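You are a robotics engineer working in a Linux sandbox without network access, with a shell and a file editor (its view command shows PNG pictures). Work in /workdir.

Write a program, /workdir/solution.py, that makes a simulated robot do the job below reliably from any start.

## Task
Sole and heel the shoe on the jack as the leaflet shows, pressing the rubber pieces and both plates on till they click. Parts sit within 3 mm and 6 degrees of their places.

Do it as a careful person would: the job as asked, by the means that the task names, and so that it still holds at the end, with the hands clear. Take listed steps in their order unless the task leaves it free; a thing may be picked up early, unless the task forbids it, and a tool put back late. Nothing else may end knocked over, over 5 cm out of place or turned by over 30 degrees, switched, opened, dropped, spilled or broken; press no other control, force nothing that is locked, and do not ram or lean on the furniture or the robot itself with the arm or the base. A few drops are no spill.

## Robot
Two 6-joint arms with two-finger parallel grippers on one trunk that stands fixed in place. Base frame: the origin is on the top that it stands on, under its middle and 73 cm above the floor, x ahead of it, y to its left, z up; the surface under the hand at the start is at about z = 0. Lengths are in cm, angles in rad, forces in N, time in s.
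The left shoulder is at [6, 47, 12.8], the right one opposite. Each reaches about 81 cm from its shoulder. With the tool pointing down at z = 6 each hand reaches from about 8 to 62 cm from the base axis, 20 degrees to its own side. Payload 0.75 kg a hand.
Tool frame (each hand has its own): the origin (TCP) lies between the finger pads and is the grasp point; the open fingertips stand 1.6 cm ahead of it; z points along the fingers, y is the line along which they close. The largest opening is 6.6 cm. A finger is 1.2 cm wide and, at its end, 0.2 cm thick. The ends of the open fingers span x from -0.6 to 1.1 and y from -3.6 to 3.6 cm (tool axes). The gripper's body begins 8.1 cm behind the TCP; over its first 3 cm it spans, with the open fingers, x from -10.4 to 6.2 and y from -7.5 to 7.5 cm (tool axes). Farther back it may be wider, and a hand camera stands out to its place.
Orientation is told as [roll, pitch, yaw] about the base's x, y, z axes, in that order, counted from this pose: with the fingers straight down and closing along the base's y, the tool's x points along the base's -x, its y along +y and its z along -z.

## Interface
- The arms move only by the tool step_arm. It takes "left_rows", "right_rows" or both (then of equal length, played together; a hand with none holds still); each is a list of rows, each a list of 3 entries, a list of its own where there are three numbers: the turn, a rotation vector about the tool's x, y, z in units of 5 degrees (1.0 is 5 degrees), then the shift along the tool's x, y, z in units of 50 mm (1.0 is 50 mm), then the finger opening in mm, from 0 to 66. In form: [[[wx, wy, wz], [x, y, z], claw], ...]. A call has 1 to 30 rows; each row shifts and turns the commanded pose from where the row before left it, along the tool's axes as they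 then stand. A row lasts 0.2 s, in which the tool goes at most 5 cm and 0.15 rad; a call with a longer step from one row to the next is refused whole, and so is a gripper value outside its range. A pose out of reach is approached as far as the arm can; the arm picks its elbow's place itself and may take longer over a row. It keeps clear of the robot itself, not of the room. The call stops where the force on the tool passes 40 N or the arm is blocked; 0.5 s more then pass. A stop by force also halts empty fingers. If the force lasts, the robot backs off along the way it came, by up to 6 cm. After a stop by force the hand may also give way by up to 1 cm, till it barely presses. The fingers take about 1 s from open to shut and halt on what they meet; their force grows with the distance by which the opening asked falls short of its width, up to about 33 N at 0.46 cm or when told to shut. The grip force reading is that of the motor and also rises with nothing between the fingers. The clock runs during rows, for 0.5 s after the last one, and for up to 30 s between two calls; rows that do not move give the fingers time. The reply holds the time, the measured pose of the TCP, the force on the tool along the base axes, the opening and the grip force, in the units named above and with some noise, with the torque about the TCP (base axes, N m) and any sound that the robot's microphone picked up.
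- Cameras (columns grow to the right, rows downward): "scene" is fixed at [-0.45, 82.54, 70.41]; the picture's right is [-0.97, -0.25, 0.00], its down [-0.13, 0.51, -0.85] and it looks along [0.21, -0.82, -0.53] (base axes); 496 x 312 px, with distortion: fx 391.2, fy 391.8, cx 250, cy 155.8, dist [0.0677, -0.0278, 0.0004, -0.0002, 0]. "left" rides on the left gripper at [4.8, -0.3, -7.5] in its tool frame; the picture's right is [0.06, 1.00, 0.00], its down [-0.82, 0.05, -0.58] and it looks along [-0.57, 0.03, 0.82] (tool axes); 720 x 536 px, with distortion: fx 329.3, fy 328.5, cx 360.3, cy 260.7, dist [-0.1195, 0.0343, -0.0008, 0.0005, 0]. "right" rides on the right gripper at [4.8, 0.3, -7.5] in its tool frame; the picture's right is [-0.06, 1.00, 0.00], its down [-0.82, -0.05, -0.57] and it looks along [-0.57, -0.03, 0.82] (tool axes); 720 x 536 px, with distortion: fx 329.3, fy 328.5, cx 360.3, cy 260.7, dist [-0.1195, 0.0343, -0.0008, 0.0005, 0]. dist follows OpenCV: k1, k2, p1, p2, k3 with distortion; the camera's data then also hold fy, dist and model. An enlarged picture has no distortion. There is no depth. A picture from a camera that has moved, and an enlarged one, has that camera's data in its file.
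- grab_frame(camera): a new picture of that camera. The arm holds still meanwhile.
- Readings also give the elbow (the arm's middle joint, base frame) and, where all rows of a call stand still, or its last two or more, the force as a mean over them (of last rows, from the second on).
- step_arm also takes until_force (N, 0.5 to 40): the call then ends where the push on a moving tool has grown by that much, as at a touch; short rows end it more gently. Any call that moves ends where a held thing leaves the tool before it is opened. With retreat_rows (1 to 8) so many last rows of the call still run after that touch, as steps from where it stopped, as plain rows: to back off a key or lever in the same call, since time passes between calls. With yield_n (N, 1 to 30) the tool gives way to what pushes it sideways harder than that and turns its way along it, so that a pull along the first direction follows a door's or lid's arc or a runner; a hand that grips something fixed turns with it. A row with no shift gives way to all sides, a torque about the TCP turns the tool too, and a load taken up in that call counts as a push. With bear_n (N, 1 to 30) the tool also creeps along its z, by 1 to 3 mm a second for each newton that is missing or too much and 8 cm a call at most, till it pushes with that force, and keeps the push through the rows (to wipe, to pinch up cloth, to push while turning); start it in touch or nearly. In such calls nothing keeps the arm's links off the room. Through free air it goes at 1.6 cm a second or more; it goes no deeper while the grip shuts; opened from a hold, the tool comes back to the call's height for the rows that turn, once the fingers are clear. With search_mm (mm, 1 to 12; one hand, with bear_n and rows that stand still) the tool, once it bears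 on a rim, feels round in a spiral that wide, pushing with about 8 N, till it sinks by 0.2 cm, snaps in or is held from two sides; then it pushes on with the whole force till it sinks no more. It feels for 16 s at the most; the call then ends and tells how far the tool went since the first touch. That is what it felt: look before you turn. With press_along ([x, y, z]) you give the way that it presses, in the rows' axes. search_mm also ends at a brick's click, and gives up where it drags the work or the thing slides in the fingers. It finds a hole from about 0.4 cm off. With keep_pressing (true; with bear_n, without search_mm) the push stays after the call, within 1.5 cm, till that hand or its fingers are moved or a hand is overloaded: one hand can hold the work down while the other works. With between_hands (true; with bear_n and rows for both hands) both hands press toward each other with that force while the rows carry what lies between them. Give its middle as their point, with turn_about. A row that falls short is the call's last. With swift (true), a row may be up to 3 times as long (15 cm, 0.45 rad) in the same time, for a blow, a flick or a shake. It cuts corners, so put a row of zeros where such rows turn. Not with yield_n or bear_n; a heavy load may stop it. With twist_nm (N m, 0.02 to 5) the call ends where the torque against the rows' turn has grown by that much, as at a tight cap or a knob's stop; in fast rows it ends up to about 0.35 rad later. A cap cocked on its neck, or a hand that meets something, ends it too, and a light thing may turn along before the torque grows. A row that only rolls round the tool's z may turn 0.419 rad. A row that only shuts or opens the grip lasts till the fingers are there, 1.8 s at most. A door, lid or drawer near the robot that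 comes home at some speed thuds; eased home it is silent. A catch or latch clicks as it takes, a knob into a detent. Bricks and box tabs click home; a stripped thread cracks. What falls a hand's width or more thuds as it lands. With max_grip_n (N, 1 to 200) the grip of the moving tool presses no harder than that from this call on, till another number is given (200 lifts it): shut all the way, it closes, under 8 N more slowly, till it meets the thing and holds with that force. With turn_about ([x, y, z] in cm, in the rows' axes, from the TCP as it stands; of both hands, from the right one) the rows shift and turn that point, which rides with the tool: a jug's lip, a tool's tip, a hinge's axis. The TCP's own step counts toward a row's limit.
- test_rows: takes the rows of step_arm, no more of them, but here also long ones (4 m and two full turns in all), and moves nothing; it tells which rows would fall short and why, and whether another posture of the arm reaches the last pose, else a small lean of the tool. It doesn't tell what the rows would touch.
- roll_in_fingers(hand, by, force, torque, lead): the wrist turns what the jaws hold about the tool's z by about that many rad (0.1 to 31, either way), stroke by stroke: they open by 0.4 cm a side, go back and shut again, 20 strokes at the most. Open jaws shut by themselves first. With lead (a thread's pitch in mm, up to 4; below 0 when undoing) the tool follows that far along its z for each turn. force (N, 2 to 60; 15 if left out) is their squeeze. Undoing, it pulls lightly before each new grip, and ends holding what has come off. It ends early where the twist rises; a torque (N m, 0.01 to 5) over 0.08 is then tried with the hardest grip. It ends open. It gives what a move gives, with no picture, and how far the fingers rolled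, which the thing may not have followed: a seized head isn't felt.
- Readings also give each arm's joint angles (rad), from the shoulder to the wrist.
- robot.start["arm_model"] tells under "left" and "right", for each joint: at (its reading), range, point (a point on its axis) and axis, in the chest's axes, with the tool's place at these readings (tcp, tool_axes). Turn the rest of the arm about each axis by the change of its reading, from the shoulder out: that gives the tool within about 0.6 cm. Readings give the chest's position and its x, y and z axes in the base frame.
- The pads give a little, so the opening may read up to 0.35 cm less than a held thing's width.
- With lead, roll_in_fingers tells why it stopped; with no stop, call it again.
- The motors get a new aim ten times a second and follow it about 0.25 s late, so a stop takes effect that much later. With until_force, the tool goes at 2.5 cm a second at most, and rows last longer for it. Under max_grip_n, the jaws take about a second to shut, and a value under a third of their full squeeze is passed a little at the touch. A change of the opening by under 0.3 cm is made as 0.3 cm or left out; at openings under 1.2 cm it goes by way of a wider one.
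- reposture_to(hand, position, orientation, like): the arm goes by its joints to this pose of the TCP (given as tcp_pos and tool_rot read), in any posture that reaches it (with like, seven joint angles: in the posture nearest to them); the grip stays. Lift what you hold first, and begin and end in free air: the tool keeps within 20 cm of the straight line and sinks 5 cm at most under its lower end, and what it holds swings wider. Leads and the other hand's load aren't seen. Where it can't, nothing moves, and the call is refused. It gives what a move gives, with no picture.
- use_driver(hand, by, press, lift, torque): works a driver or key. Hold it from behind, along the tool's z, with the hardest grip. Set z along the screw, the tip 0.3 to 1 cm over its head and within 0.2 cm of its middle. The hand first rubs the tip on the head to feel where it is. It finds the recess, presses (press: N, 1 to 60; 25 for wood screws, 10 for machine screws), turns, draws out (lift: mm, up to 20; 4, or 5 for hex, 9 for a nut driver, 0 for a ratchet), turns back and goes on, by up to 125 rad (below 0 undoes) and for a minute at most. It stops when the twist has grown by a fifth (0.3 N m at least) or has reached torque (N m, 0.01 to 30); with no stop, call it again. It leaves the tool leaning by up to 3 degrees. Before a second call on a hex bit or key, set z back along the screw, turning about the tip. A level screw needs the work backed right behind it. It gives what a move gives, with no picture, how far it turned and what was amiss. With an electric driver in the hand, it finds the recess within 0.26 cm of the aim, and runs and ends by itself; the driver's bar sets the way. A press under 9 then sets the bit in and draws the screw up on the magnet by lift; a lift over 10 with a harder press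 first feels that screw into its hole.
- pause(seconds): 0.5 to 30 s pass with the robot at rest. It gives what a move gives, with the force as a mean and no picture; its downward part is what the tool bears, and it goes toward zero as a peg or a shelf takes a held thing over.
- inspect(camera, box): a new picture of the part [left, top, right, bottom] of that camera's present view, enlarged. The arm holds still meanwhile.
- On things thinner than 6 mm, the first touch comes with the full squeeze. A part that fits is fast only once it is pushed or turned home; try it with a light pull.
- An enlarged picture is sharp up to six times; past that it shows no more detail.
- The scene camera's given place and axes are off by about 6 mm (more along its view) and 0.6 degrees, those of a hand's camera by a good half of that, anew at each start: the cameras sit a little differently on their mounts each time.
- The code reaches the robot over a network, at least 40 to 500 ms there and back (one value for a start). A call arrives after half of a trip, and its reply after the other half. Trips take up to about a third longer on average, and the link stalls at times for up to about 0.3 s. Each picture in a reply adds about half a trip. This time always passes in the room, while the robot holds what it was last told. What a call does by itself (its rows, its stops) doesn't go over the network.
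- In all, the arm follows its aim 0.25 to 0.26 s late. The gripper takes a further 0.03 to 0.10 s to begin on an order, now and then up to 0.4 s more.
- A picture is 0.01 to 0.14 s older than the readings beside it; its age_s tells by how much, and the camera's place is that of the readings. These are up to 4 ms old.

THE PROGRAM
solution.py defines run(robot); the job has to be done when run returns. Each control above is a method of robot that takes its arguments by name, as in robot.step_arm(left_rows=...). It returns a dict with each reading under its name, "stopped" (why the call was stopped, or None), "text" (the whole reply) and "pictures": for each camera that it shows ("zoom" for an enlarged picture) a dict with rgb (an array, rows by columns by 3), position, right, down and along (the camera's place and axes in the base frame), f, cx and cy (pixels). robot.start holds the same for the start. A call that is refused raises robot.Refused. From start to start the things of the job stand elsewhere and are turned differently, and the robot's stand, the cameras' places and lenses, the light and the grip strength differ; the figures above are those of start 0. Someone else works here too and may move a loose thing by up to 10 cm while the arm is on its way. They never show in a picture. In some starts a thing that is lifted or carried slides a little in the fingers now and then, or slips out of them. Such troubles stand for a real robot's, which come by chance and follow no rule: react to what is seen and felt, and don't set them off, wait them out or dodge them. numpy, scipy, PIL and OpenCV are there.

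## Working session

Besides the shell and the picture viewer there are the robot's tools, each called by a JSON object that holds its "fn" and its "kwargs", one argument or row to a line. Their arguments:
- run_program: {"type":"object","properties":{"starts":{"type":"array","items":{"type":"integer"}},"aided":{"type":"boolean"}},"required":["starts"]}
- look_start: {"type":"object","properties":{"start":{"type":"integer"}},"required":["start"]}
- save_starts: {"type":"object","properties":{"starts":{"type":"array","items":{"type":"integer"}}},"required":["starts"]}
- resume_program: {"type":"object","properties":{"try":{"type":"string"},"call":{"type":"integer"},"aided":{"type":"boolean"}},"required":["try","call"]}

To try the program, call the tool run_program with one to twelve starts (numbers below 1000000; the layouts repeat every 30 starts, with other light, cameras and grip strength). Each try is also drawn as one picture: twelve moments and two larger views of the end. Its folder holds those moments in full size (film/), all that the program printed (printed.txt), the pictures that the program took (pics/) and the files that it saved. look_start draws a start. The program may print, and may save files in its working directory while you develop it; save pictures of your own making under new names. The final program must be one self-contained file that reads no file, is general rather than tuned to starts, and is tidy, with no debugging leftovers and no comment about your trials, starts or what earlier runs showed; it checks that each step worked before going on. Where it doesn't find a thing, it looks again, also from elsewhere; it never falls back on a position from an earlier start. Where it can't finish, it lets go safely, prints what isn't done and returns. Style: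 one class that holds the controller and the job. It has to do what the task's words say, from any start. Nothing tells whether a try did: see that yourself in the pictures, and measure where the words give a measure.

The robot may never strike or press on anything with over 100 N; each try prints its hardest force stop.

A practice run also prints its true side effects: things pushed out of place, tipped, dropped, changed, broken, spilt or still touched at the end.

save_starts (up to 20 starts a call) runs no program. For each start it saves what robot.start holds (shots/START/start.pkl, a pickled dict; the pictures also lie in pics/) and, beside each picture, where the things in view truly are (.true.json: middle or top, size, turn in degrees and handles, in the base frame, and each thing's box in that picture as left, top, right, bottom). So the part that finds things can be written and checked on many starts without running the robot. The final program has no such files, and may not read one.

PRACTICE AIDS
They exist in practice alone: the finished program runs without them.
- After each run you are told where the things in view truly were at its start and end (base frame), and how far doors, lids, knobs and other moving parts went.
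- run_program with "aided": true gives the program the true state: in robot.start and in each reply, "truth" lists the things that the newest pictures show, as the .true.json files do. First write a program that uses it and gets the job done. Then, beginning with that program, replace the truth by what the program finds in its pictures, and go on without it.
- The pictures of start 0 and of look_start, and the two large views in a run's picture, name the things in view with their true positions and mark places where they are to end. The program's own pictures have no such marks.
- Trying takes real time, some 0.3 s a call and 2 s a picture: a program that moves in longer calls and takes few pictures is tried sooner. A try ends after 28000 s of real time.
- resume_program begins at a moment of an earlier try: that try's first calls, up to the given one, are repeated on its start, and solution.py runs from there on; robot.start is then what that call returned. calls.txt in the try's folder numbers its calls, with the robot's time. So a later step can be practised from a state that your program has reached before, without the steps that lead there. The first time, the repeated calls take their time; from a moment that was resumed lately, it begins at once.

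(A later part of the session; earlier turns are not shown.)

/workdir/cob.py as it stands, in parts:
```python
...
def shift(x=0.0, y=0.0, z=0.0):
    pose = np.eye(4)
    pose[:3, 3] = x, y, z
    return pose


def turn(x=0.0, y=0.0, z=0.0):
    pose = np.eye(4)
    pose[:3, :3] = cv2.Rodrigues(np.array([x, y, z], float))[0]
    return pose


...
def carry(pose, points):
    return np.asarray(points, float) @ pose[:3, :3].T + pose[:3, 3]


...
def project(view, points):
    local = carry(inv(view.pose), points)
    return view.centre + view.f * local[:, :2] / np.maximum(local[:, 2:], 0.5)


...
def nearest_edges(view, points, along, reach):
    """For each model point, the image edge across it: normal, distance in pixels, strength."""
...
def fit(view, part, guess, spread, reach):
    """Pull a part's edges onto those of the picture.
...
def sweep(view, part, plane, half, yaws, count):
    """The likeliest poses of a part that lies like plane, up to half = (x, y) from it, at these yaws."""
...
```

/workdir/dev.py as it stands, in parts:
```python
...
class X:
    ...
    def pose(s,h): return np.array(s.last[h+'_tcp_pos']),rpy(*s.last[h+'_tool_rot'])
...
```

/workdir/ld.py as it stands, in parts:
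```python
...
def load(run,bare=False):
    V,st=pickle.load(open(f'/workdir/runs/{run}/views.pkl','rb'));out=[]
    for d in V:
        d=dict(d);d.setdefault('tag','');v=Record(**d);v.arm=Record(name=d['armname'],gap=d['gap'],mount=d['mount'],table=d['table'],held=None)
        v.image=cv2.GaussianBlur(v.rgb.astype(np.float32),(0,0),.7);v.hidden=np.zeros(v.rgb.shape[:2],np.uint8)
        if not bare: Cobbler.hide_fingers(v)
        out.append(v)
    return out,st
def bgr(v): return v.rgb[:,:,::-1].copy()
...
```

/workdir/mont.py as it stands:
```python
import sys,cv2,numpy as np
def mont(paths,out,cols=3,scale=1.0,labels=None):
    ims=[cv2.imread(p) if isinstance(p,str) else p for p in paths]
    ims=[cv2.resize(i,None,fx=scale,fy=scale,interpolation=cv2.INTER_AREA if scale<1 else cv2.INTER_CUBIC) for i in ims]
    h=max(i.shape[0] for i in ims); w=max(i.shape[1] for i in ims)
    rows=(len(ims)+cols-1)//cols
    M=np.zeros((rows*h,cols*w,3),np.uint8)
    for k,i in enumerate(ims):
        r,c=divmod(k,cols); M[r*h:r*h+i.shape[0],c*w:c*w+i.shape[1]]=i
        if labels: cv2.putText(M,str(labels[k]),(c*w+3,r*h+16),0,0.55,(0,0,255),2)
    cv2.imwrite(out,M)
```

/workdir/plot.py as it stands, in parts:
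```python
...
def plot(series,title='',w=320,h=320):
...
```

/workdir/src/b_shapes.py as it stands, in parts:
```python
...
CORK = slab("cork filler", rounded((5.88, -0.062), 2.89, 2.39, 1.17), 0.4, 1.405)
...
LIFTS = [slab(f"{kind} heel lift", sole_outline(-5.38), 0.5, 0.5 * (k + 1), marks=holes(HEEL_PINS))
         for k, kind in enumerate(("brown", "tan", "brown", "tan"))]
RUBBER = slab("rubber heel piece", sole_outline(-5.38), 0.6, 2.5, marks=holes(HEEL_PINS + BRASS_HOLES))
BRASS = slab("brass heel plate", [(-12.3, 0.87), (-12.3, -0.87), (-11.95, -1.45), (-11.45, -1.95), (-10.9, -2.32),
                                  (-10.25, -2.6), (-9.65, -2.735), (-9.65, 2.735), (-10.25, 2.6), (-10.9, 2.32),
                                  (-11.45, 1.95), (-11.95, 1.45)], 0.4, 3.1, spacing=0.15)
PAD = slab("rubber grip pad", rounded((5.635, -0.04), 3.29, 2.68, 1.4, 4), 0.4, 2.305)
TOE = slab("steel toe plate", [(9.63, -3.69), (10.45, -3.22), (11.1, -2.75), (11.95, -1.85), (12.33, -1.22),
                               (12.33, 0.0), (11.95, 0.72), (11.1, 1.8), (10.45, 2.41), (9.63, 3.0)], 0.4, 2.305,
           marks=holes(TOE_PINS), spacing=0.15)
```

View /workdir/v/a.png

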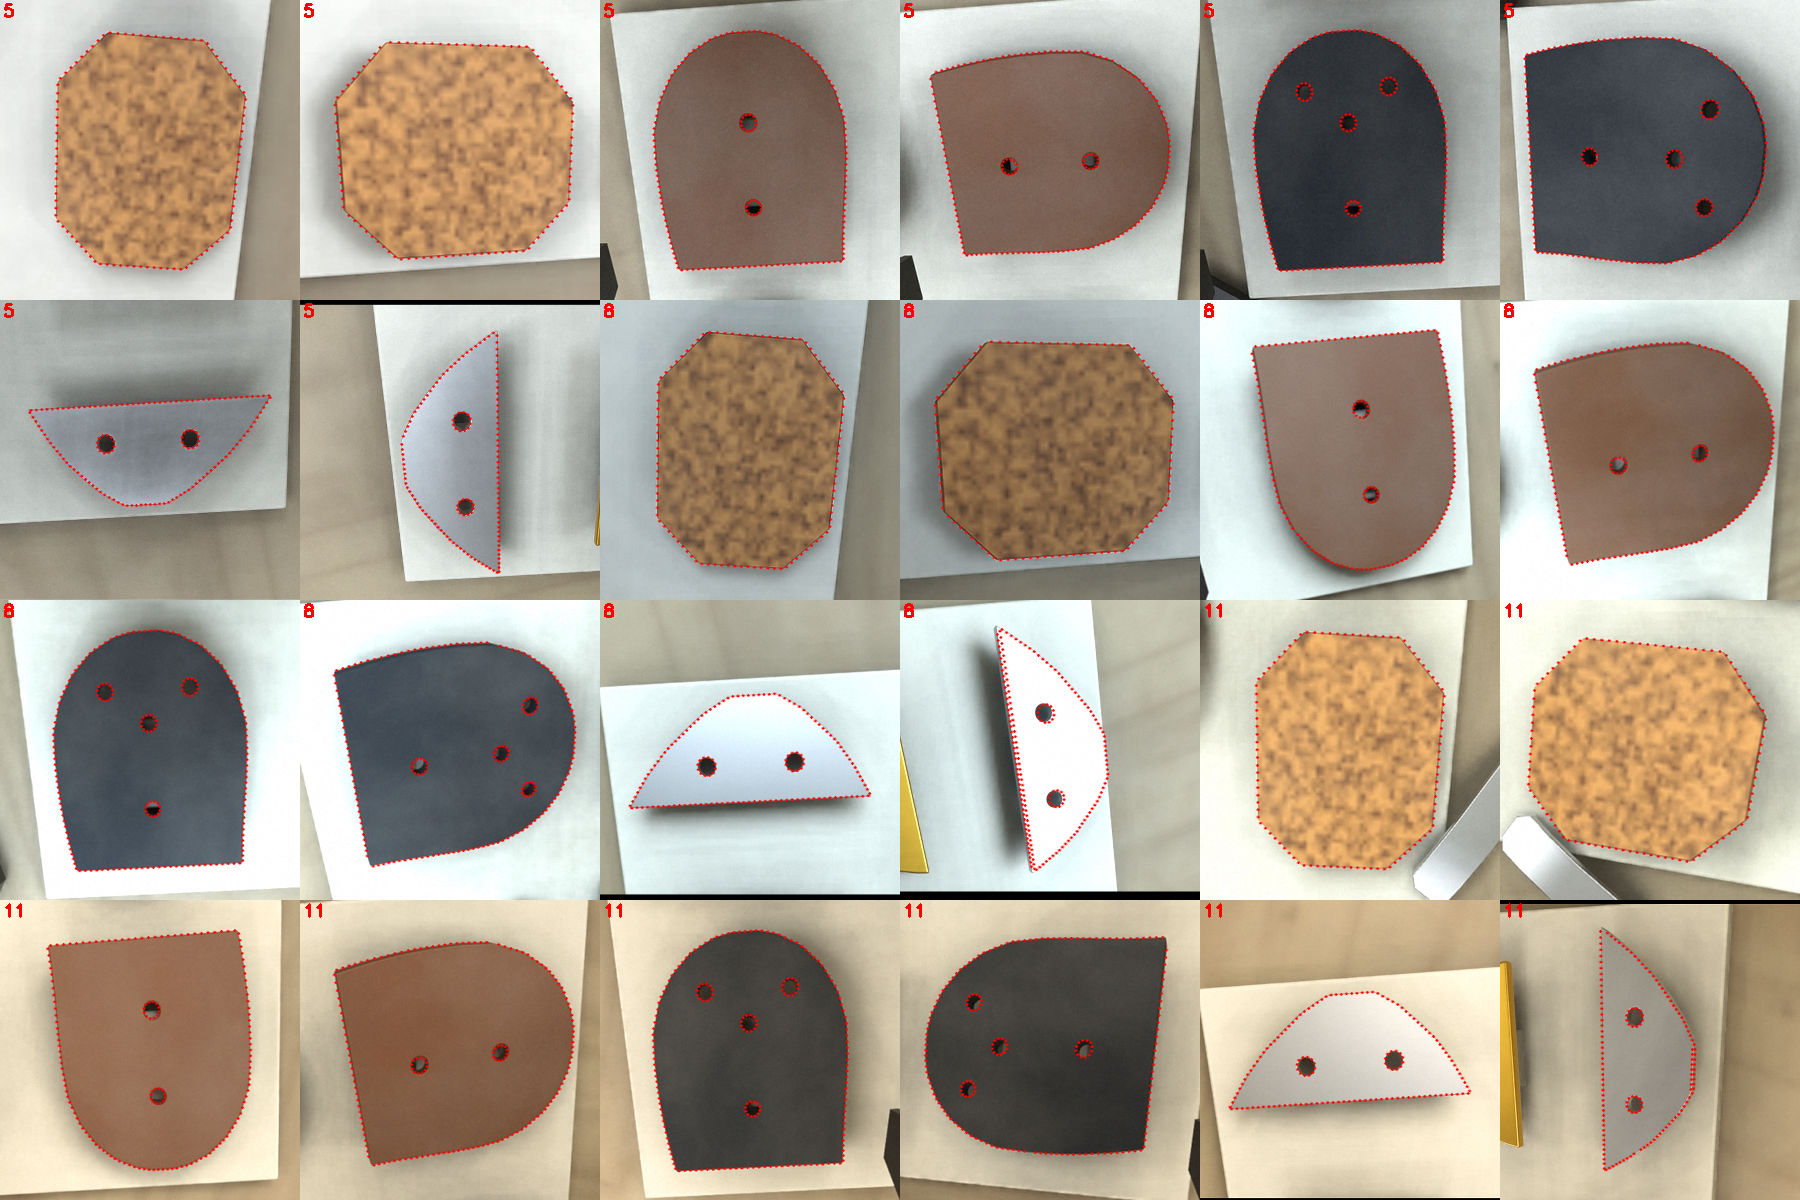

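{"fn": "run_program", "kwargs": {
  "starts": [3,5,8,11,16,20,9,18,36,47],
  "aided": true
}}

```text
start 3: the program ran to its end; ended at 134 s after 71 calls; force stops 0; side effects: none; picture: runs/015_start3/film.png
truly, at the start (base frame, cm): steel shank middle [41.3, 35.5, 0.7], turned 162.0 degrees; cork filler middle [36.5, 36.8, 2.8], turned 90.0 degrees; leather outsole middle [17.2, 27.4, 2.2], turned 35.0 degrees; brown heel lift middle [19.0, -17.2, 2.1], turned -91.0 degrees; tan heel lift middle [28.4, -17.4, 2.1], turned -91.0 degrees; brown heel lift middle [28.1, -26.6, 2.1], turned -91.0 degrees; tan heel lift middle [18.7, -26.4, 2.1], turned -91.0 degrees; rubber heel piece middle [18.5, -35.6, 2.1], turned -91.0 degrees; brass heel plate middle [27.9, -33.2, 1.8], turned -91.0 degrees; steel toe plate middle [27.9, -38.9, 2.0], turned -91.0 degrees; rubber grip pad middle [37.0, 23.3, 1.8], turned -90.0 degrees; lasted shoe middle [27.5, 4.0, 10.3], turned -90.0 degrees; leaflet middle [52.7, -13.8, 13.3], turned -95.0 degrees; heel parts board middle [23.4, -26.7, 0.9], turned -91.0 degrees; sole parts board middle [31.0, 34.0, 1.8], turned -90.0 degrees
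truly, at the end (base frame, cm): steel shank middle [41.3, 35.5, 0.7], turned 162.0 degrees; cork filler middle [36.5, 36.8, 2.8], turned 90.0 degrees; leather outsole middle [17.2, 27.4, 2.2], turned 35.0 degrees; brown heel lift middle [19.0, -17.2, 2.1], turned -91.0 degrees; tan heel lift middle [28.4, -17.4, 2.1], turned -91.0 degrees; brown heel lift middle [28.1, -26.6, 2.1], turned -91.0 degrees; tan heel lift middle [18.7, -26.4, 2.1], turned -91.0 degrees; rubber heel piece middle [18.5, -35.6, 2.1], turned -91.0 degrees; brass heel plate middle [27.9, -33.2, 1.8], turned -91.0 degrees; steel toe plate middle [27.9, -38.9, 2.0], turned -91.0 degrees; rubber grip pad middle [37.0, 23.3, 1.8], turned -90.0 degrees; heel parts board middle [23.4, -26.7, 0.9], turned -91.0 degrees; sole parts board middle [31.0, 34.0, 1.8], turned -90.0 degrees; leaflet middle [52.7, -13.8, 13.3], turned -95.0 degrees

start 5: the program ran to its end; ended at 154 s after 71 calls; force stops 0; side effects: none; picture: runs/015_start5/film.png
truly, at the start (base frame, cm): steel shank middle [28.4, 19.2, 0.7], turned -144.0 degrees; cork filler middle [41.6, 33.8, 2.0], turned -91.0 degrees; leather outsole middle [26.8, 43.7, 1.2], turned -39.0 degrees; brown heel lift middle [24.9, -20.4, 2.1], turned -101.0 degrees; tan heel lift middle [34.1, -22.3, 2.1], turned -101.0 degrees; brown heel lift middle [32.3, -31.3, 2.1], turned -101.0 degrees; tan heel lift middle [23.1, -29.4, 2.1], turned -101.0 degrees; rubber heel piece middle [21.3, -38.5, 2.1], turned -101.0 degrees; brass heel plate middle [31.0, -37.7, 1.8], turned -101.0 degrees; steel toe plate middle [30.0, -43.4, 2.0], turned -101.0 degrees; rubber grip pad middle [41.4, 24.6, 1.8], turned -91.0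 degrees; lasted shoe middle [27.5, 4.0, 10.3], turned -90.0 degrees; heel parts board middle [27.7, -30.5, 0.9], turned -101.0 degrees; sole parts board middle [35.7, 35.4, 1.8], turned -91.0 degrees; leaflet middle [61.5, -14.6, 13.3], turned -93.0 degrees
truly, at the end (base frame, cm): steel shank middle [28.4, 19.2, 0.7], turned -144.0 degrees; cork filler middle [41.6, 33.8, 2.0], turned -91.0 degrees; leather outsole middle [26.8, 43.7, 1.2], turned -39.0 degrees; brown heel lift middle [24.9, -20.4, 2.1], turned -101.0 degrees; tan heel lift middle [34.1, -22.3, 2.1], turned -101.0 degrees; brown heel lift middle [32.3, -31.3, 2.1], turned -101.0 degrees; tan heel lift middle [23.1, -29.4, 2.1], turned -101.0 degrees; rubber heel piece middle [21.3, -38.5, 2.1], turned -101.0 degrees; brass heel plate middle [31.0, -37.7, 1.8], turned -101.0 degrees; steel toe plate middle [30.0, -43.4, 2.0], turned -101.0 degrees; rubber grip pad middle [41.4, 24.6, 1.8], turned -91.0 degrees; heel parts board middle [27.7, -30.5, 0.9], turned -101.0 degrees; sole parts board middle [35.7, 35.4, 1.8], turned -91.0 degrees; leaflet middle [61.5, -14.6, 13.3], turned -93.0 degrees

start 8: the program ran to its end; ended at 138 s after 68 calls; force stops 0; side effects: none; picture: runs/015_start8/film.png
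truly, at the start (base frame, cm): steel shank middle [41.7, 6.0, 0.3], turned -146.0 degrees; cork filler middle [25.5, 23.5, 2.0], turned -98.0 degrees; leather outsole middle [30.5, 40.1, 0.9], turned -63.0 degrees; brown heel lift middle [27.2, -30.5, 2.1], turned -103.0 degrees; tan heel lift middle [36.4, -32.7, 2.1], turned -103.0 degrees; brown heel lift middle [34.2, -41.7, 2.1], turned -103.0 degrees; tan heel lift middle [25.1, -39.5, 2.1], turned -103.0 degrees; rubber heel piece middle [23.0, -48.4, 2.1], turned -103.0 degrees; brass heel plate middle [32.7, -48.1, 1.8], turned -103.0 degrees; steel toe plate middle [31.5, -53.7, 2.0], turned -103.0 degrees; rubber grip pad middle [24.2, 14.4, 1.8], turned -98.0 degrees; lasted shoe middle [27.5, -6.0, 10.3], turned -90.0 degrees; heel parts board middle [29.6, -40.8, 0.9], turned -103.0 degrees; sole parts board middle [19.8, 25.8, 1.8], turned -98.0 degrees; leaflet middle [61.9, -26.9, 13.3], turned -91.0 degrees
truly, at the end (base frame, cm): steel shank middle [41.7, 6.0, 0.3], turned -146.0 degrees; cork filler middle [25.5, 23.5, 2.0], turned -98.0 degrees; leather outsole middle [30.5, 40.1, 0.9], turned -63.0 degrees; brown heel lift middle [27.2, -30.5, 2.1], turned -103.0 degrees; tan heel lift middle [36.4, -32.7, 2.1], turned -103.0 degrees; brown heel lift middle [34.2, -41.7, 2.1], turned -103.0 degrees; tan heel lift middle [25.1, -39.5, 2.1], turned -103.0 degrees; rubber heel piece middle [23.0, -48.4, 2.1], turned -103.0 degrees; brass heel plate middle [32.7, -48.1, 1.8], turned -103.0 degrees; steel toe plate middle [31.5, -53.7, 2.0], turned -103.0 degrees; rubber grip pad middle [24.2, 14.4, 1.8], turned -98.0 degrees; heel parts board middle [29.6, -40.8, 0.9], turned -103.0 degrees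; sole parts board middle [19.8, 25.8, 1.8], turned -98.0 degrees; leaflet middle [61.9, -26.9, 13.3], turned -91.0 degrees

start 11: the program ran to its end; ended at 136 s after 70 calls; force stops 0; side effects: none; picture: runs/015_start11/film.png
truly, at the start (base frame, cm): steel shank middle [41.2, 20.1, 0.6], turned -143.0 degrees; cork filler middle [36.5, 21.8, 2.0], turned -108.0 degrees; leather outsole middle [21.7, 29.5, 1.2], turned 163.0 degrees; brown heel lift middle [19.2, -33.2, 2.1], turned -71.0 degrees; tan heel lift middle [28.1, -30.2, 2.1], turned -71.0 degrees; brown heel lift middle [31.0, -38.9, 2.1], turned -71.0 degrees; tan heel lift middle [22.1, -41.9, 2.1], turned -71.0 degrees; rubber heel piece middle [25.0, -50.6, 2.1], turned -71.0 degrees; brass heel plate middle [33.1, -45.1, 1.8], turned -71.0 degrees; steel toe plate middle [35.0, -50.5, 2.0], turned -71.0 degrees; rubber grip pad middle [33.7, 13.1, 1.8], turned -108.0 degrees; lasted shoe middle [27.5, -6.0, 10.3], turned -90.0 degrees; heel parts board middle [26.6, -40.6, 0.9], turned -71.0 degrees; leaflet middle [53.5, -31.8, 13.3], turned -87.0 degrees; sole parts board middle [31.2, 25.1, 1.8], turned -108.0 degrees
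truly, at the end (base frame, cm): steel shank middle [41.2, 20.1, 0.6], turned -143.0 degrees; cork filler middle [36.5, 21.8, 2.0], turned -108.0 degrees; leather outsole middle [21.7, 29.5, 1.2], turned 163.0 degrees; brown heel lift middle [19.2, -33.2, 2.1], turned -71.0 degrees; tan heel lift middle [28.1, -30.2, 2.1], turned -71.0 degrees; brown heel lift middle [31.0, -38.9, 2.1], turned -71.0 degrees; tan heel lift middle [22.1, -41.9, 2.1], turned -71.0 degrees; rubber heel piece middle [25.0, -50.6, 2.1], turned -71.0 degrees; brass heel plate middle [33.1, -45.1, 1.8], turned -71.0 degrees; steel toe plate middle [35.0, -50.5, 2.0], turned -71.0 degrees; rubber grip pad middle [33.7, 13.1, 1.8], turned -108.0 degrees; heel parts board middle [26.6, -40.6, 0.9], turned -71.0 degrees; leaflet middle [53.5, -31.8, 13.3], turned -87.0 degrees; sole parts board middle [31.2, 25.1, 1.8], turned -108.0 degrees

start 16: the program ran to its end; ended at 137 s after 67 calls; force stops 0; side effects: none; picture: runs/015_start16/film.png
truly, at the start (base frame, cm): steel shank middle [37.6, 55.7, 0.3], turned -22.0 degrees; cork filler middle [32.0, 37.5, 2.0], turned -90.0 degrees; leather outsole middle [36.3, 26.0, 1.5], turned 158.0 degrees; brown heel lift middle [14.2, -13.9, 2.1], turned -96.0 degrees; tan heel lift middle [23.6, -14.8, 2.1], turned -96.0 degrees; brown heel lift middle [22.6, -24.0, 2.1], turned -96.0 degrees; tan heel lift middle [13.3, -23.1, 2.1], turned -96.0 degrees; rubber heel piece middle [12.4, -32.2, 2.1], turned -96.0 degrees; brass heel plate middle [22.0, -30.5, 1.8], turned -96.0 degrees; steel toe plate middle [21.5, -36.3, 2.0], turned -96.0 degrees; lasted shoe middle [22.5, 9.0, 10.3], turned -90.0 degrees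; sole parts board middle [26.0, 39.0, 1.8], turned -90.0 degrees; heel parts board middle [17.9, -23.7, 0.9], turned -96.0 degrees
truly, at the end (base frame, cm): steel shank middle [37.6, 55.7, 0.3], turned -22.0 degrees; cork filler middle [32.0, 37.5, 2.0], turned -90.0 degrees; leather outsole middle [36.3, 26.0, 1.5], turned 158.0 degrees; brown heel lift middle [14.2, -13.9, 2.1], turned -96.0 degrees; tan heel lift middle [23.6, -14.8, 2.1], turned -96.0 degrees; brown heel lift middle [22.6, -24.0, 2.1], turned -96.0 degrees; tan heel lift middle [13.3, -23.1, 2.1], turned -96.0 degrees; rubber heel piece middle [12.4, -32.2, 2.1], turned -96.0 degrees; brass heel plate middle [22.0, -30.5, 1.8], turned -96.0 degrees; steel toe plate middle [21.5, -36.3, 2.0], turned -96.0 degrees; heel parts board middle [17.9, -23.7, 0.9], turned -96.0 degrees; sole parts board middle [26.0, 39.0, 1.8], turned -90.0 degrees; leaflet middle [53.0, -9.6, 13.3], turned -86.0 degrees; lasted shoe middle [22.5, 9.0, 10.3], turned -90.0 degrees

start 20: the program ran to its end; ended at 130 s after 71 calls; force stops 0; side effects: none; picture: runs/015_start20/film.png
truly, at the start (base frame, cm): steel shank middle [26.0, 35.6, 1.1], turned -104.0 degrees; cork filler middle [37.0, 32.5, 2.0], turned -90.0 degrees; leather outsole middle [45.2, 22.0, 1.4], turned -150.0 degrees; brown heel lift middle [19.9, -23.2, 2.1], turned -67.0 degrees; tan heel lift middle [28.5, -19.6, 2.1], turned -67.0 degrees; brown heel lift middle [32.1, -28.1, 2.1], turned -67.0 degrees; tan heel lift middle [23.4, -31.7, 2.1], turned -67.0 degrees; rubber heel piece middle [27.0, -40.2, 2.1], turned -67.0 degrees; brass heel plate middle [34.6, -34.1, 1.8], turned -67.0 degrees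; steel toe plate middle [36.9, -39.4, 2.0], turned -67.0 degrees; rubber grip pad middle [37.0, 23.2, 2.2], turned -90.0 degrees; lasted shoe middle [27.5, 4.0, 10.3], turned -90.0 degrees; heel parts board middle [27.8, -30.0, 0.9], turned -67.0 degrees; sole parts board middle [31.0, 34.0, 1.8], turned -90.0 degrees; leaflet middle [59.2, -15.4, 13.3], turned -83.0 degrees
truly, at the end (base frame, cm): steel shank middle [26.0, 35.6, 1.1], turned -104.0 degrees; cork filler middle [37.0, 32.5, 2.0], turned -90.0 degrees; leather outsole middle [45.2, 22.0, 1.4], turned -150.0 degrees; brown heel lift middle [19.9, -23.2, 2.1], turned -67.0 degrees; tan heel lift middle [28.5, -19.6, 2.1], turned -67.0 degrees; brown heel lift middle [32.1, -28.1, 2.1], turned -67.0 degrees; tan heel lift middle [23.4, -31.7, 2.1], turned -67.0 degrees; rubber heel piece middle [27.0, -40.2, 2.1], turned -67.0 degrees; brass heel plate middle [34.6, -34.1, 1.8], turned -67.0 degrees; steel toe plate middle [36.9, -39.4, 2.0], turned -67.0 degrees; rubber grip pad middle [37.0, 23.2, 2.2], turned -90.0 degrees; heel parts board middle [27.8, -30.0, 0.9], turned -67.0 degrees; leaflet middle [59.2, -15.4, 13.3], turned -83.0 degrees; sole parts board middle [31.0, 34.0, 1.8], turned -90.0 degrees

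start 9: the program ran to its end; ended at 157 s after 71 calls; force stops 0; side effects: none; picture: runs/015_start9/film.png
truly, at the start (base frame, cm): steel shank middle [43.6, 24.0, 0.3], turned 62.0 degrees; cork filler middle [37.0, 32.5, 2.0], turned -90.0 degrees; leather outsole middle [21.3, 22.0, 0.9], turned -3.0 degrees; brown heel lift middle [17.8, -17.1, 2.1], turned -85.0 degrees; tan heel lift middle [27.2, -16.3, 2.1], turned -85.0 degrees; brown heel lift middle [28.0, -25.5, 2.1], turned -85.0 degrees; tan heel lift middle [18.6, -26.3, 2.1], turned -85.0 degrees; rubber heel piece middle [19.4, -35.5, 2.1], turned -85.0 degrees; brass heel plate middle [28.6, -32.0, 1.8], turned -85.0 degrees; steel toe plate middle [29.1, -37.8, 2.0], turned -85.0 degrees; rubber grip pad middle [37.0, 23.3, 1.8], turned -90.0 degrees; lasted shoe middle [27.5, 4.0, 10.3], turned -90.0 degrees; heel parts board middle [23.3, -26.1, 0.9], turned -85.0 degrees; sole parts board middle [31.0, 34.0, 1.8], turned -90.0 degrees; leaflet middle [61.0, -20.6, 13.3], turned -89.0 degrees
truly, at the end (base frame, cm): steel shank middle [43.6, 24.0, 0.3], turned 62.0 degrees; cork filler middle [37.0, 32.5, 2.0], turned -90.0 degrees; leather outsole middle [21.3, 22.0, 0.9], turned -3.0 degrees; brown heel lift middle [17.8, -17.1, 2.1], turned -85.0 degrees; tan heel lift middle [27.2, -16.3, 2.1], turned -85.0 degrees; brown heel lift middle [28.0, -25.5, 2.1], turned -85.0 degrees; tan heel lift middle [18.6, -26.3, 2.1], turned -85.0 degrees; rubber heel piece middle [19.4, -35.5, 2.1], turned -85.0 degrees; brass heel plate middle [28.6, -32.0, 1.8], turned -85.0 degrees; steel toe plate middle [29.1, -37.8, 2.0], turned -85.0 degrees; rubber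 grip pad middle [37.0, 23.3, 1.8], turned -90.0 degrees; heel parts board middle [23.3, -26.1, 0.9], turned -85.0 degrees; leaflet middle [61.0, -20.6, 13.3], turned -89.0 degrees; sole parts board middle [31.0, 34.0, 1.8], turned -90.0 degrees

start 18: the program ran to its end; ended at 131 s after 70 calls; force stops 0; side effects: none; picture: runs/015_start18/film.png
truly, at the start (base frame, cm): steel shank middle [39.0, 46.1, 0.3], turned 11.0 degrees; cork filler middle [37.0, 27.5, 2.0], turned -91.0 degrees; leather outsole middle [43.1, 16.8, 1.5], turned 131.0 degrees; brown heel lift middle [26.1, -25.4, 2.1], turned -101.0 degrees; tan heel lift middle [35.4, -27.2, 2.1], turned -101.0 degrees; brown heel lift middle [33.6, -36.3, 2.1], turned -101.0 degrees; tan heel lift middle [24.4, -34.5, 2.1], turned -101.0 degrees; rubber heel piece middle [22.7, -43.5, 2.1], turned -101.0 degrees; brass heel plate middle [32.4, -42.7, 1.8], turned -101.0 degrees; steel toe plate middle [31.4, -48.4, 2.0], turned -101.0 degrees; rubber grip pad middle [37.0, 18.3, 1.8], turned -90.0 degrees; lasted shoe middle [27.5, -1.0, 10.3], turned -90.0 degrees; heel parts board middle [29.0, -35.6, 0.9], turned -101.0 degrees; sole parts board middle [31.0, 29.0, 1.8], turned -90.0 degrees; leaflet middle [62.1, -23.1, 13.3], turned -93.0 degrees
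truly, at the end (base frame, cm): steel shank middle [39.0, 46.1, 0.3], turned 11.0 degrees; cork filler middle [37.0, 27.5, 2.0], turned -91.0 degrees; leather outsole middle [43.1, 16.8, 1.5], turned 131.0 degrees; brown heel lift middle [26.1, -25.4, 2.1], turned -101.0 degrees; tan heel lift middle [35.4, -27.2, 2.1], turned -101.0 degrees; brown heel lift middle [33.6, -36.3, 2.1], turned -101.0 degrees; tan heel lift middle [24.4, -34.5, 2.1], turned -101.0 degrees; rubber heel piece middle [22.7, -43.5, 2.1], turned -101.0 degrees; brass heel plate middle [32.4, -42.7, 1.8], turned -101.0 degrees; steel toe plate middle [31.4, -48.4, 2.0], turned -101.0 degrees; rubber grip pad middle [37.0, 18.3, 1.8], turned -90.0 degrees; heel parts board middle [29.0, -35.6, 0.9], turned -101.0 degrees; sole parts board middle [31.0, 29.0, 1.8], turned -90.0 degrees; leaflet middle [62.1, -23.1, 13.3], turned -93.0 degrees

start 36: the program ran to its end; ended at 166 s after 72 calls; force stops 0; side effects: none; picture: runs/015_start36/film.png
truly, at the start (base frame, cm): steel shank middle [42.9, 40.7, 0.7], turned -136.0 degrees; cork filler middle [41.4, 32.3, 1.5], turned -68.0 degrees; leather outsole middle [22.2, 33.4, 0.8], turned 110.0 degrees; brown heel lift middle [19.8, -16.5, 2.1], turned -88.0 degrees; tan heel lift middle [29.2, -16.2, 2.1], turned -88.0 degrees; brown heel lift middle [29.5, -25.4, 2.1], turned -88.0 degrees; tan heel lift middle [20.1, -25.7, 2.1], turned -88.0 degrees; rubber heel piece middle [20.5, -34.9, 2.1], turned -88.0 degrees; brass heel plate middle [29.8, -32.0, 1.8], turned -88.0 degrees; steel toe plate middle [30.1, -37.7, 2.0], turned -88.0 degrees; rubber grip pad middle [43.7, 27.2, 1.8], turned -69.0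 degrees; lasted shoe middle [27.5, 4.0, 10.3], turned -90.0 degrees; sole parts board middle [34.3, 34.9, 1.8], turned -69.0 degrees; heel parts board middle [24.8, -25.8, 0.9], turned -88.0 degrees; leaflet middle [55.0, -15.0, 13.3], turned -101.0 degrees
truly, at the end (base frame, cm): steel shank middle [42.9, 40.7, 0.7], turned -136.0 degrees; cork filler middle [41.4, 32.3, 1.5], turned -68.0 degrees; leather outsole middle [22.2, 33.4, 0.8], turned 110.0 degrees; brown heel lift middle [19.8, -16.5, 2.1], turned -88.0 degrees; tan heel lift middle [29.2, -16.2, 2.1], turned -88.0 degrees; brown heel lift middle [29.5, -25.4, 2.1], turned -88.0 degrees; tan heel lift middle [20.1, -25.7, 2.1], turned -88.0 degrees; rubber heel piece middle [20.5, -34.9, 2.1], turned -88.0 degrees; brass heel plate middle [29.8, -32.0, 1.8], turned -88.0 degrees; steel toe plate middle [30.1, -37.7, 2.0], turned -88.0 degrees; rubber grip pad middle [43.7, 27.2, 1.8], turned -69.0 degrees; heel parts board middle [24.8, -25.8, 0.9], turned -88.0 degrees; leaflet middle [55.0, -15.0, 13.3], turned -101.0 degrees; sole parts board middle [34.3, 34.9, 1.8], turned -69.0 degrees

start 47: the program ran to its end; ended at 144 s after 72 calls; force stops 0; side effects: none; picture: runs/015_start47/film.png
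truly, at the start (base frame, cm): steel shank middle [13.8, 12.4, 0.3], turned -75.0 degrees; cork filler middle [40.1, 25.5, 2.0], turned -81.0 degrees; leather outsole middle [44.8, 40.1, 0.6], turned 97.0 degrees; brown heel lift middle [22.7, -26.1, 2.1], turned -88.0 degrees; tan heel lift middle [32.1, -25.8, 2.1], turned -88.0 degrees; brown heel lift middle [32.3, -35.0, 2.1], turned -88.0 degrees; tan heel lift middle [22.9, -35.3, 2.1], turned -88.0 degrees; rubber heel piece middle [23.2, -44.5, 2.1], turned -88.0 degrees; brass heel plate middle [32.5, -41.6, 1.8], turned -88.0 degrees; steel toe plate middle [32.8, -47.3, 2.0], turned -88.0 degrees; rubber grip pad middle [41.5, 16.4, 1.8], turned -81.0 degrees; lasted shoe middle [22.5, -6.0, 10.3], turned -90.0 degrees; leaflet middle [50.0, -25.8, 13.3], turned -95.0 degrees; sole parts board middle [33.9, 26.1, 1.8], turned -81.0 degrees; heel parts board middle [27.6, -35.3, 0.9], turned -88.0 degrees
truly, at the end (base frame, cm): steel shank middle [13.8, 12.4, 0.3], turned -75.0 degrees; cork filler middle [40.1, 25.5, 2.0], turned -81.0 degrees; leather outsole middle [44.8, 40.1, 0.6], turned 97.0 degrees; brown heel lift middle [22.7, -26.1, 2.1], turned -88.0 degrees; tan heel lift middle [32.1, -25.8, 2.1], turned -88.0 degrees; brown heel lift middle [32.3, -35.0, 2.1], turned -88.0 degrees; tan heel lift middle [22.9, -35.3, 2.1], turned -88.0 degrees; rubber heel piece middle [23.2, -44.5, 2.1], turned -88.0 degrees; brass heel plate middle [32.5, -41.6, 1.8], turned -88.0 degrees; steel toe plate middle [32.8, -47.3, 2.0], turned -88.0 degrees; rubber grip pad middle [41.5, 16.4, 1.8], turned -81.0 degrees; heel parts board middle [27.6, -35.3, 0.9], turned -88.0 degrees; leaflet middle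 [50.0, -25.8, 13.3], turned -95.0 degrees; lasted shoe middle [22.5, -6.0, 10.3], turned -90.0 degrees; sole parts board middle [33.9, 26.1, 1.8], turned -81.0 degrees
```

```bash
cd /workdir; grep -h -E "no vantage|not in truth" runs/015*/log.txt | head; python - <<'E'
from ld import *
from mont import mont
I=[];L=[]
for n in ['steel shank','leather outsole','rubber grip pad']:
  for s in [3,5,8,11,16,20,9,18,36,47]:
    V,_=load(f'015_start{s}')
    w=[v for v in V if v.tag==n]
    I.append(bgr(w[0 if n[0]=='l' else -1]) if w else np.zeros((536,720,3),np.uint8));L.append(s)
mont(I,'v/a.png',5,0.45,L)
E
```

```text
[46 t=95 real=151] not in truth rubber grip pad
[35 t=72 real=116] no vantage steel shank
```

View /workdir/v/a.png

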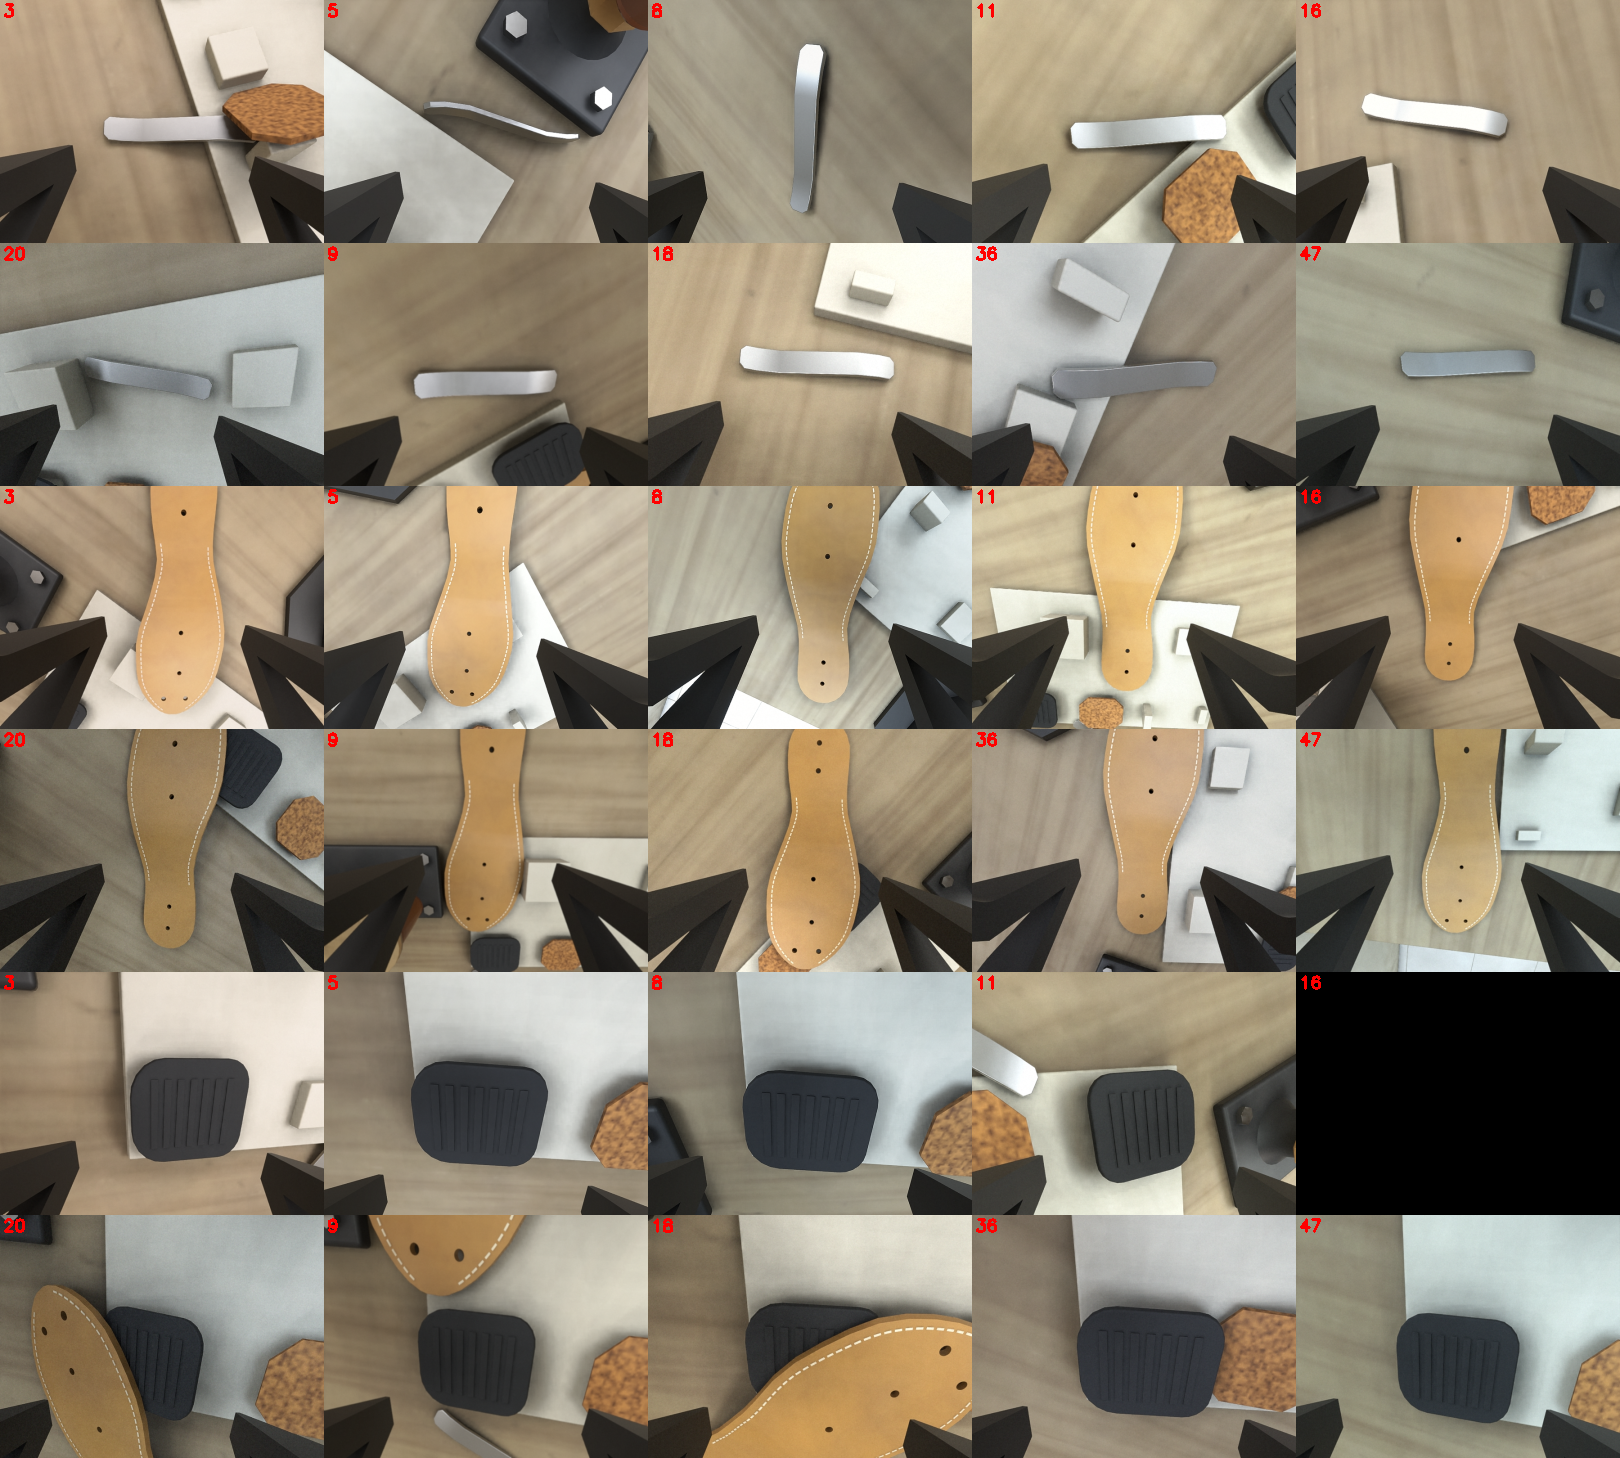

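```bash
cd /workdir; cat > refine.py <<'E'
from ld import *
from mont import mont
import sys
ALL=[]
for run in sorted(glob.glob('runs/01[45]_start*')):
    V,st=load(run[5:])
    for v in V:
        if v.tag not in('','survey'): v.run=run;v.dz=st['shoe'][2,3]-13.35;ALL.append(v)
def first(p,zb):
    out=[]
    for v in ALL:
        if v.tag!=p.name or v.true['tilt']>1: continue
        t=v.true;plane=shift(*t['centre'][:2],zb+v.dz)@turn(z=np.radians(t['yaw']))
        G=sweep(v,p,plane,(2,2),np.arange(-.1,.11,.05),2)
        f=max([fit(v,p,g,[.01,.01,.1,.5,.5,.1],.4) for g in G],key=lambda r:r.support)
        if f.support>.55 and f.seen>.9: out.append([v,f.pose,zb+v.dz])
    return out
def resid(p,O):
    """mean outward residual (cm) for rim samples and marks"""
    R=[];M=[];Z=[];S=[]
    for o in O:
        v=o[0];f=fit(v,p,o[1],[.01,.01,.1,.5,.5,.5],.15);o[1]=f.pose;S.append(f.support)
        Z.append((f.pose[2,3]-o[2])/(v.pose[2,3]-o[2]))
        eye=carry(inv(f.pose),v.pose[:3,3]);side=((eye-p.rim)*p.out).sum(1)>0
        for pts,al,store in ((p.rim+np.outer(~side,[0,0,p.thick]),p.along,R),(p.marks+[0,0,p.thick],p.marks_along,M)):
            if not len(pts): continue
            W=carry(f.pose,pts);A=al@f.pose[:3,:3].T;out=np.c_[al[:,1],-al[:,0],0*al[:,0]]@f.pose[:3,:3].T
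            n,d,s=nearest_edges(v,W,A,4)
            J=((project(v,W+.01*out)-project(v,W))*n).sum(1)/.01
            r=np.where(s>4,d/J,np.nan)
            store.append(r)
    return np.array(R),np.array(M),np.array(Z),np.array(S)
if __name__=='__main__':
    import plot;I=[]
    for p,zb in ((CORK,1.8),(LIFTS[0],1.8),(RUBBER,1.8),(BRASS,1.8),(PAD,1.8),(TOE,1.8)):
        O=first(p,zb);R,M,Z,S=resid(p,O);r=np.nanmedian(R,0)
        print(p.name,len(O),'scale err %.4f +- %.4f'%(np.median(Z),Z.std()/len(Z)**.5),'sup %.2f'%S.mean(),'rim mean %.3f rms %.3f'%(np.nanmean(r),np.sqrt(np.nanmean(r*r))))
        if len(M):
            m=np.nanmedian(M,0).reshape(-1,len(p.marks)//round(len(p.marks)/12) if 0 else 12);o=np.c_[p.marks_along[:,1],-p.marks_along[:,0]].reshape(-1,12,2)
            for a,b in zip(m,o): k=~np.isnan(a);print('   hole',np.linalg.lstsq(np.c_[b,np.ones(12)][k],a[k],rcond=None)[0])
        Q=p.rim[:,:2]+p.seat[:2,3];C=Q+p.out[:,:2]*np.nan_to_num(r)[:,None]*5
        I.append(plot.plot([(Q[:,0],Q[:,1]),(C[:,0],C[:,1],1)],p.name,450,450))
    mont(I,'v/a.png',3)
E
python refine.py 2>&1 | grep -v Warn
```

```text
cork filler 26 scale err 0.0038 +- 0.0010 sup 0.84 rim mean -0.002 rms 0.009
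brown heel lift 36 scale err 0.0038 +- 0.0006 sup 0.85 rim mean -0.000 rms 0.005
   hole [-0.003 -0.015  0.031]
   hole [-0.004 -0.011  0.026]
rubber heel piece 36 scale err 0.0023 +- 0.0006 sup 0.91 rim mean -0.001 rms 0.005
   hole [-0.005 -0.004  0.011]
   hole [-0.001 -0.004  0.004]
   hole [-0.006 -0.002 -0.009]
   hole [-0.006 -0.008 -0.009]
brass heel plate 19 scale err 0.0018 +- 0.0019 sup 0.75 rim mean -0.005 rms 0.011
rubber grip pad 12 scale err 0.0049 +- 0.0015 sup 0.62 rim mean -0.014 rms 0.040
steel toe plate 35 scale err 0.0132 +- 0.0017 sup 0.76 rim mean -0.000 rms 0.007
   hole [-0.007 -0.011 -0.   ]
   hole [-0.008  0.003  0.001]
```

View /workdir/v/a.png

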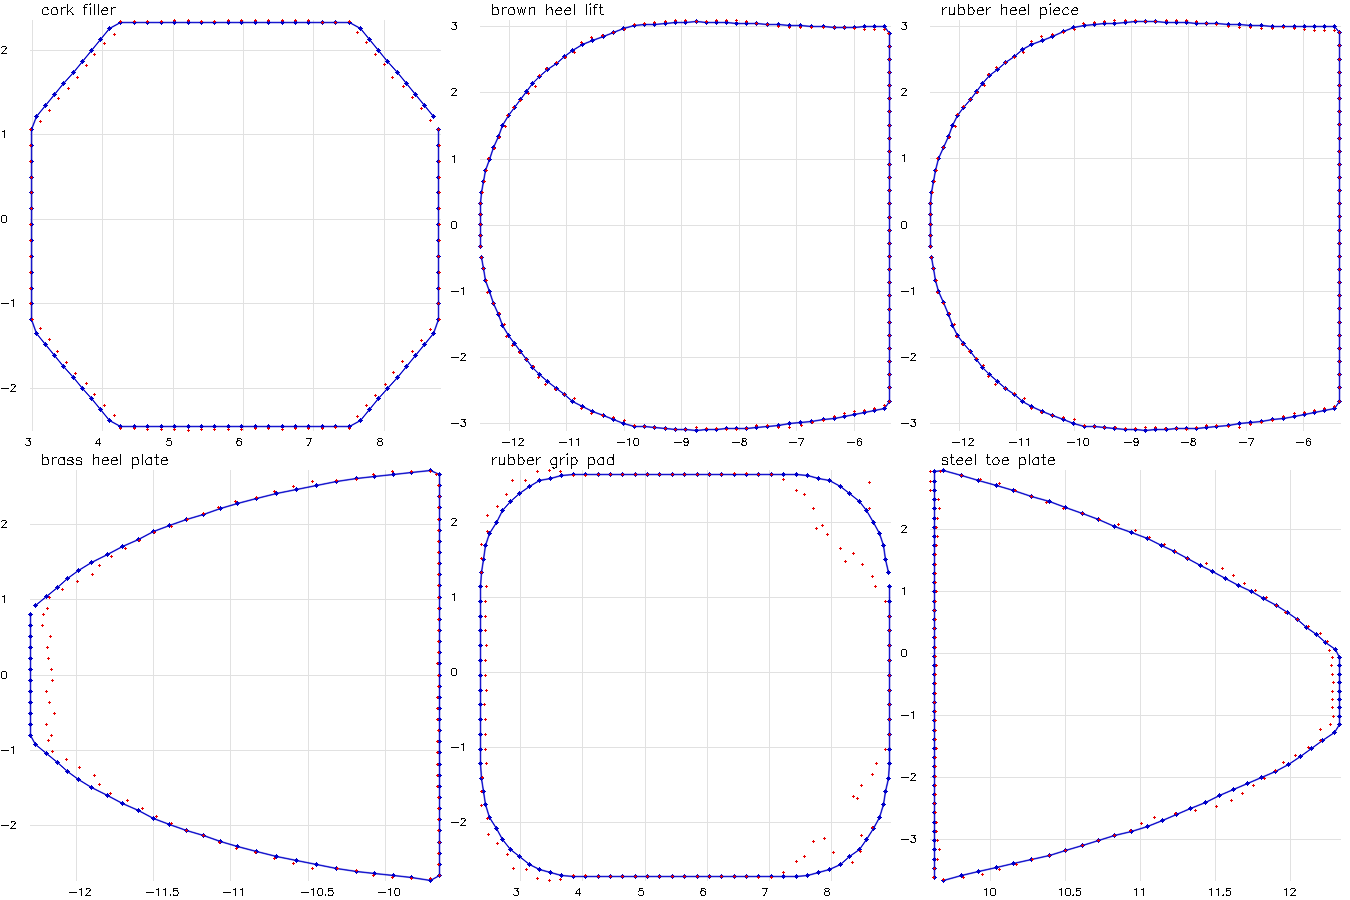

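```bash
cd /workdir; python - <<'E'
import json,glob
S={}
for f in glob.glob('shots/*/pics/*.true.json'):
    for t in json.load(open(f))['things']: S.setdefault(t['name'],set()).add((tuple(t['size']),) + (tuple(t['foot_top_z']) if t['tilt']==0 else (),))
for k,v in S.items(): print(k,list(v)[:4])
print([k for k in t])
E
```

```text
steel shank [((8.8, 1.4, 2.1), ())]
cork filler [((5.8, 4.8, 0.4), (1.8, 2.2)), ((5.8, 4.8, 0.4), ())]
leather outsole [((25.0, 9.0, 2.3), ()), ((25.0, 9.0, 2.3), (0.0, 2.3))]
brown heel lift [((7.1, 6.2, 0.5), (1.8, 2.3))]
tan heel lift [((7.1, 6.2, 0.5), (1.8, 2.3))]
rubber heel piece [((7.1, 6.2, 0.6), (1.8, 2.4))]
brass heel plate [((2.7, 5.5, 0.8), (1.4, 2.2))]
steel toe plate [((2.7, 6.8, 0.4), (1.8, 2.2))]
rubber grip pad [((6.6, 5.4, 1.0), (1.4, 2.3)), ((6.6, 5.4, 1.0), ()), ((6.6, 5.4, 1.0), (1.3, 2.3))]
lasted shoe [((25.0, 9.0, 11.8), (4.4, 16.3))]
leaflet [((42.0, 19.3, 26.5), (0.0, 26.5))]
heel parts board [((28.0, 18.0, 1.8), (0.0, 1.8))]
sole parts board [((28.0, 18.0, 3.6), (0.0, 3.6))]
['name', 'centre', 'size', 'yaw', 'tilt', 'foot_top_z', 'box']
```

```bash
cd /workdir; cat >> ld.py <<'E'
def rectify(v,plane,half,scale):
    size=(int(2*half[0]*scale),int(2*half[1]*scale))
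    sheet=plane@shift(-half[0],half[1],0)@np.diag([1/scale,-1/scale,1,1])
    warp=np.array([[v.f,0,v.centre[0]],[0,v.f,v.centre[1]],[0,0,1]])@(inv(v.pose)@sheet)[:3,[0,1,3]]
    return cv2.warpPerspective(bgr(v),warp,size,flags=cv2.INTER_CUBIC|cv2.WARP_INVERSE_MAP)
def grid(im,half,scale,step=1,col=(0,200,0)):
    o=im.copy()
    for x in np.arange(-50,50,step):
        u=int(round((x+half[0])*scale));cv2.line(o,(u,0),(u,9999),col,1);cv2.putText(im,'%g'%x,(u+1,10),0,.35,(0,0,255));cv2.putText(o,'%g'%x,(u+1,10),0,.35,(0,0,255))
        u=int(round((half[1]-x)*scale));cv2.line(o,(0,u),(9999,u),col,1);cv2.putText(im,'%g'%x,(0,u-1),0,.35,(0,0,255));cv2.putText(o,'%g'%x,(0,u-1),0,.35,(0,0,255))
    return cv2.addWeighted(im,.6,o,.4,0)
E
python - <<'E' 2>&1 | grep -v Warn
from refine import *
O=first(PAD,1.8)
A=[rectify(v,P@shift(z=.42),(4,3.3),100).astype(float) for v,P,_ in O]
A=np.mean([a/np.median(a[200:400,300:500]) for a in A],0)
A=np.clip(np.log(A+.05)*110+110,0,255).astype(np.uint8)
I=[grid(A,(4,3.3),100,.5)]
# sole board
V,st=load('015_start47')
tr={t['name']:t for v in V for t in v.truth or []}
B=tr['sole parts board'];d=st['shoe'][:3,3]-[*tr['lasted shoe']['centre'][:2],13.35];print(B,d)
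for v in V:
    if v.tag=='survey' and v.n in(11,12):
        for z in (.8,3.6):
            I.append(grid(rectify(v,shift(*d)@shift(*B['centre'][:2],z)@turn(z=np.radians(B['yaw'])),(16,11),25),(16,11),25,2))
mont(I[:1]+I[1:3]+I[4:],'v/a.png',2)
E
```

```text
{'name': 'sole parts board', 'centre': [33.9, 26.1, 1.8], 'size': [28.0, 18.0, 3.6], 'yaw': -81.0, 'tilt': 0, 'foot_top_z': [0.0, 3.6]} [0.581 0.037 0.024]
```

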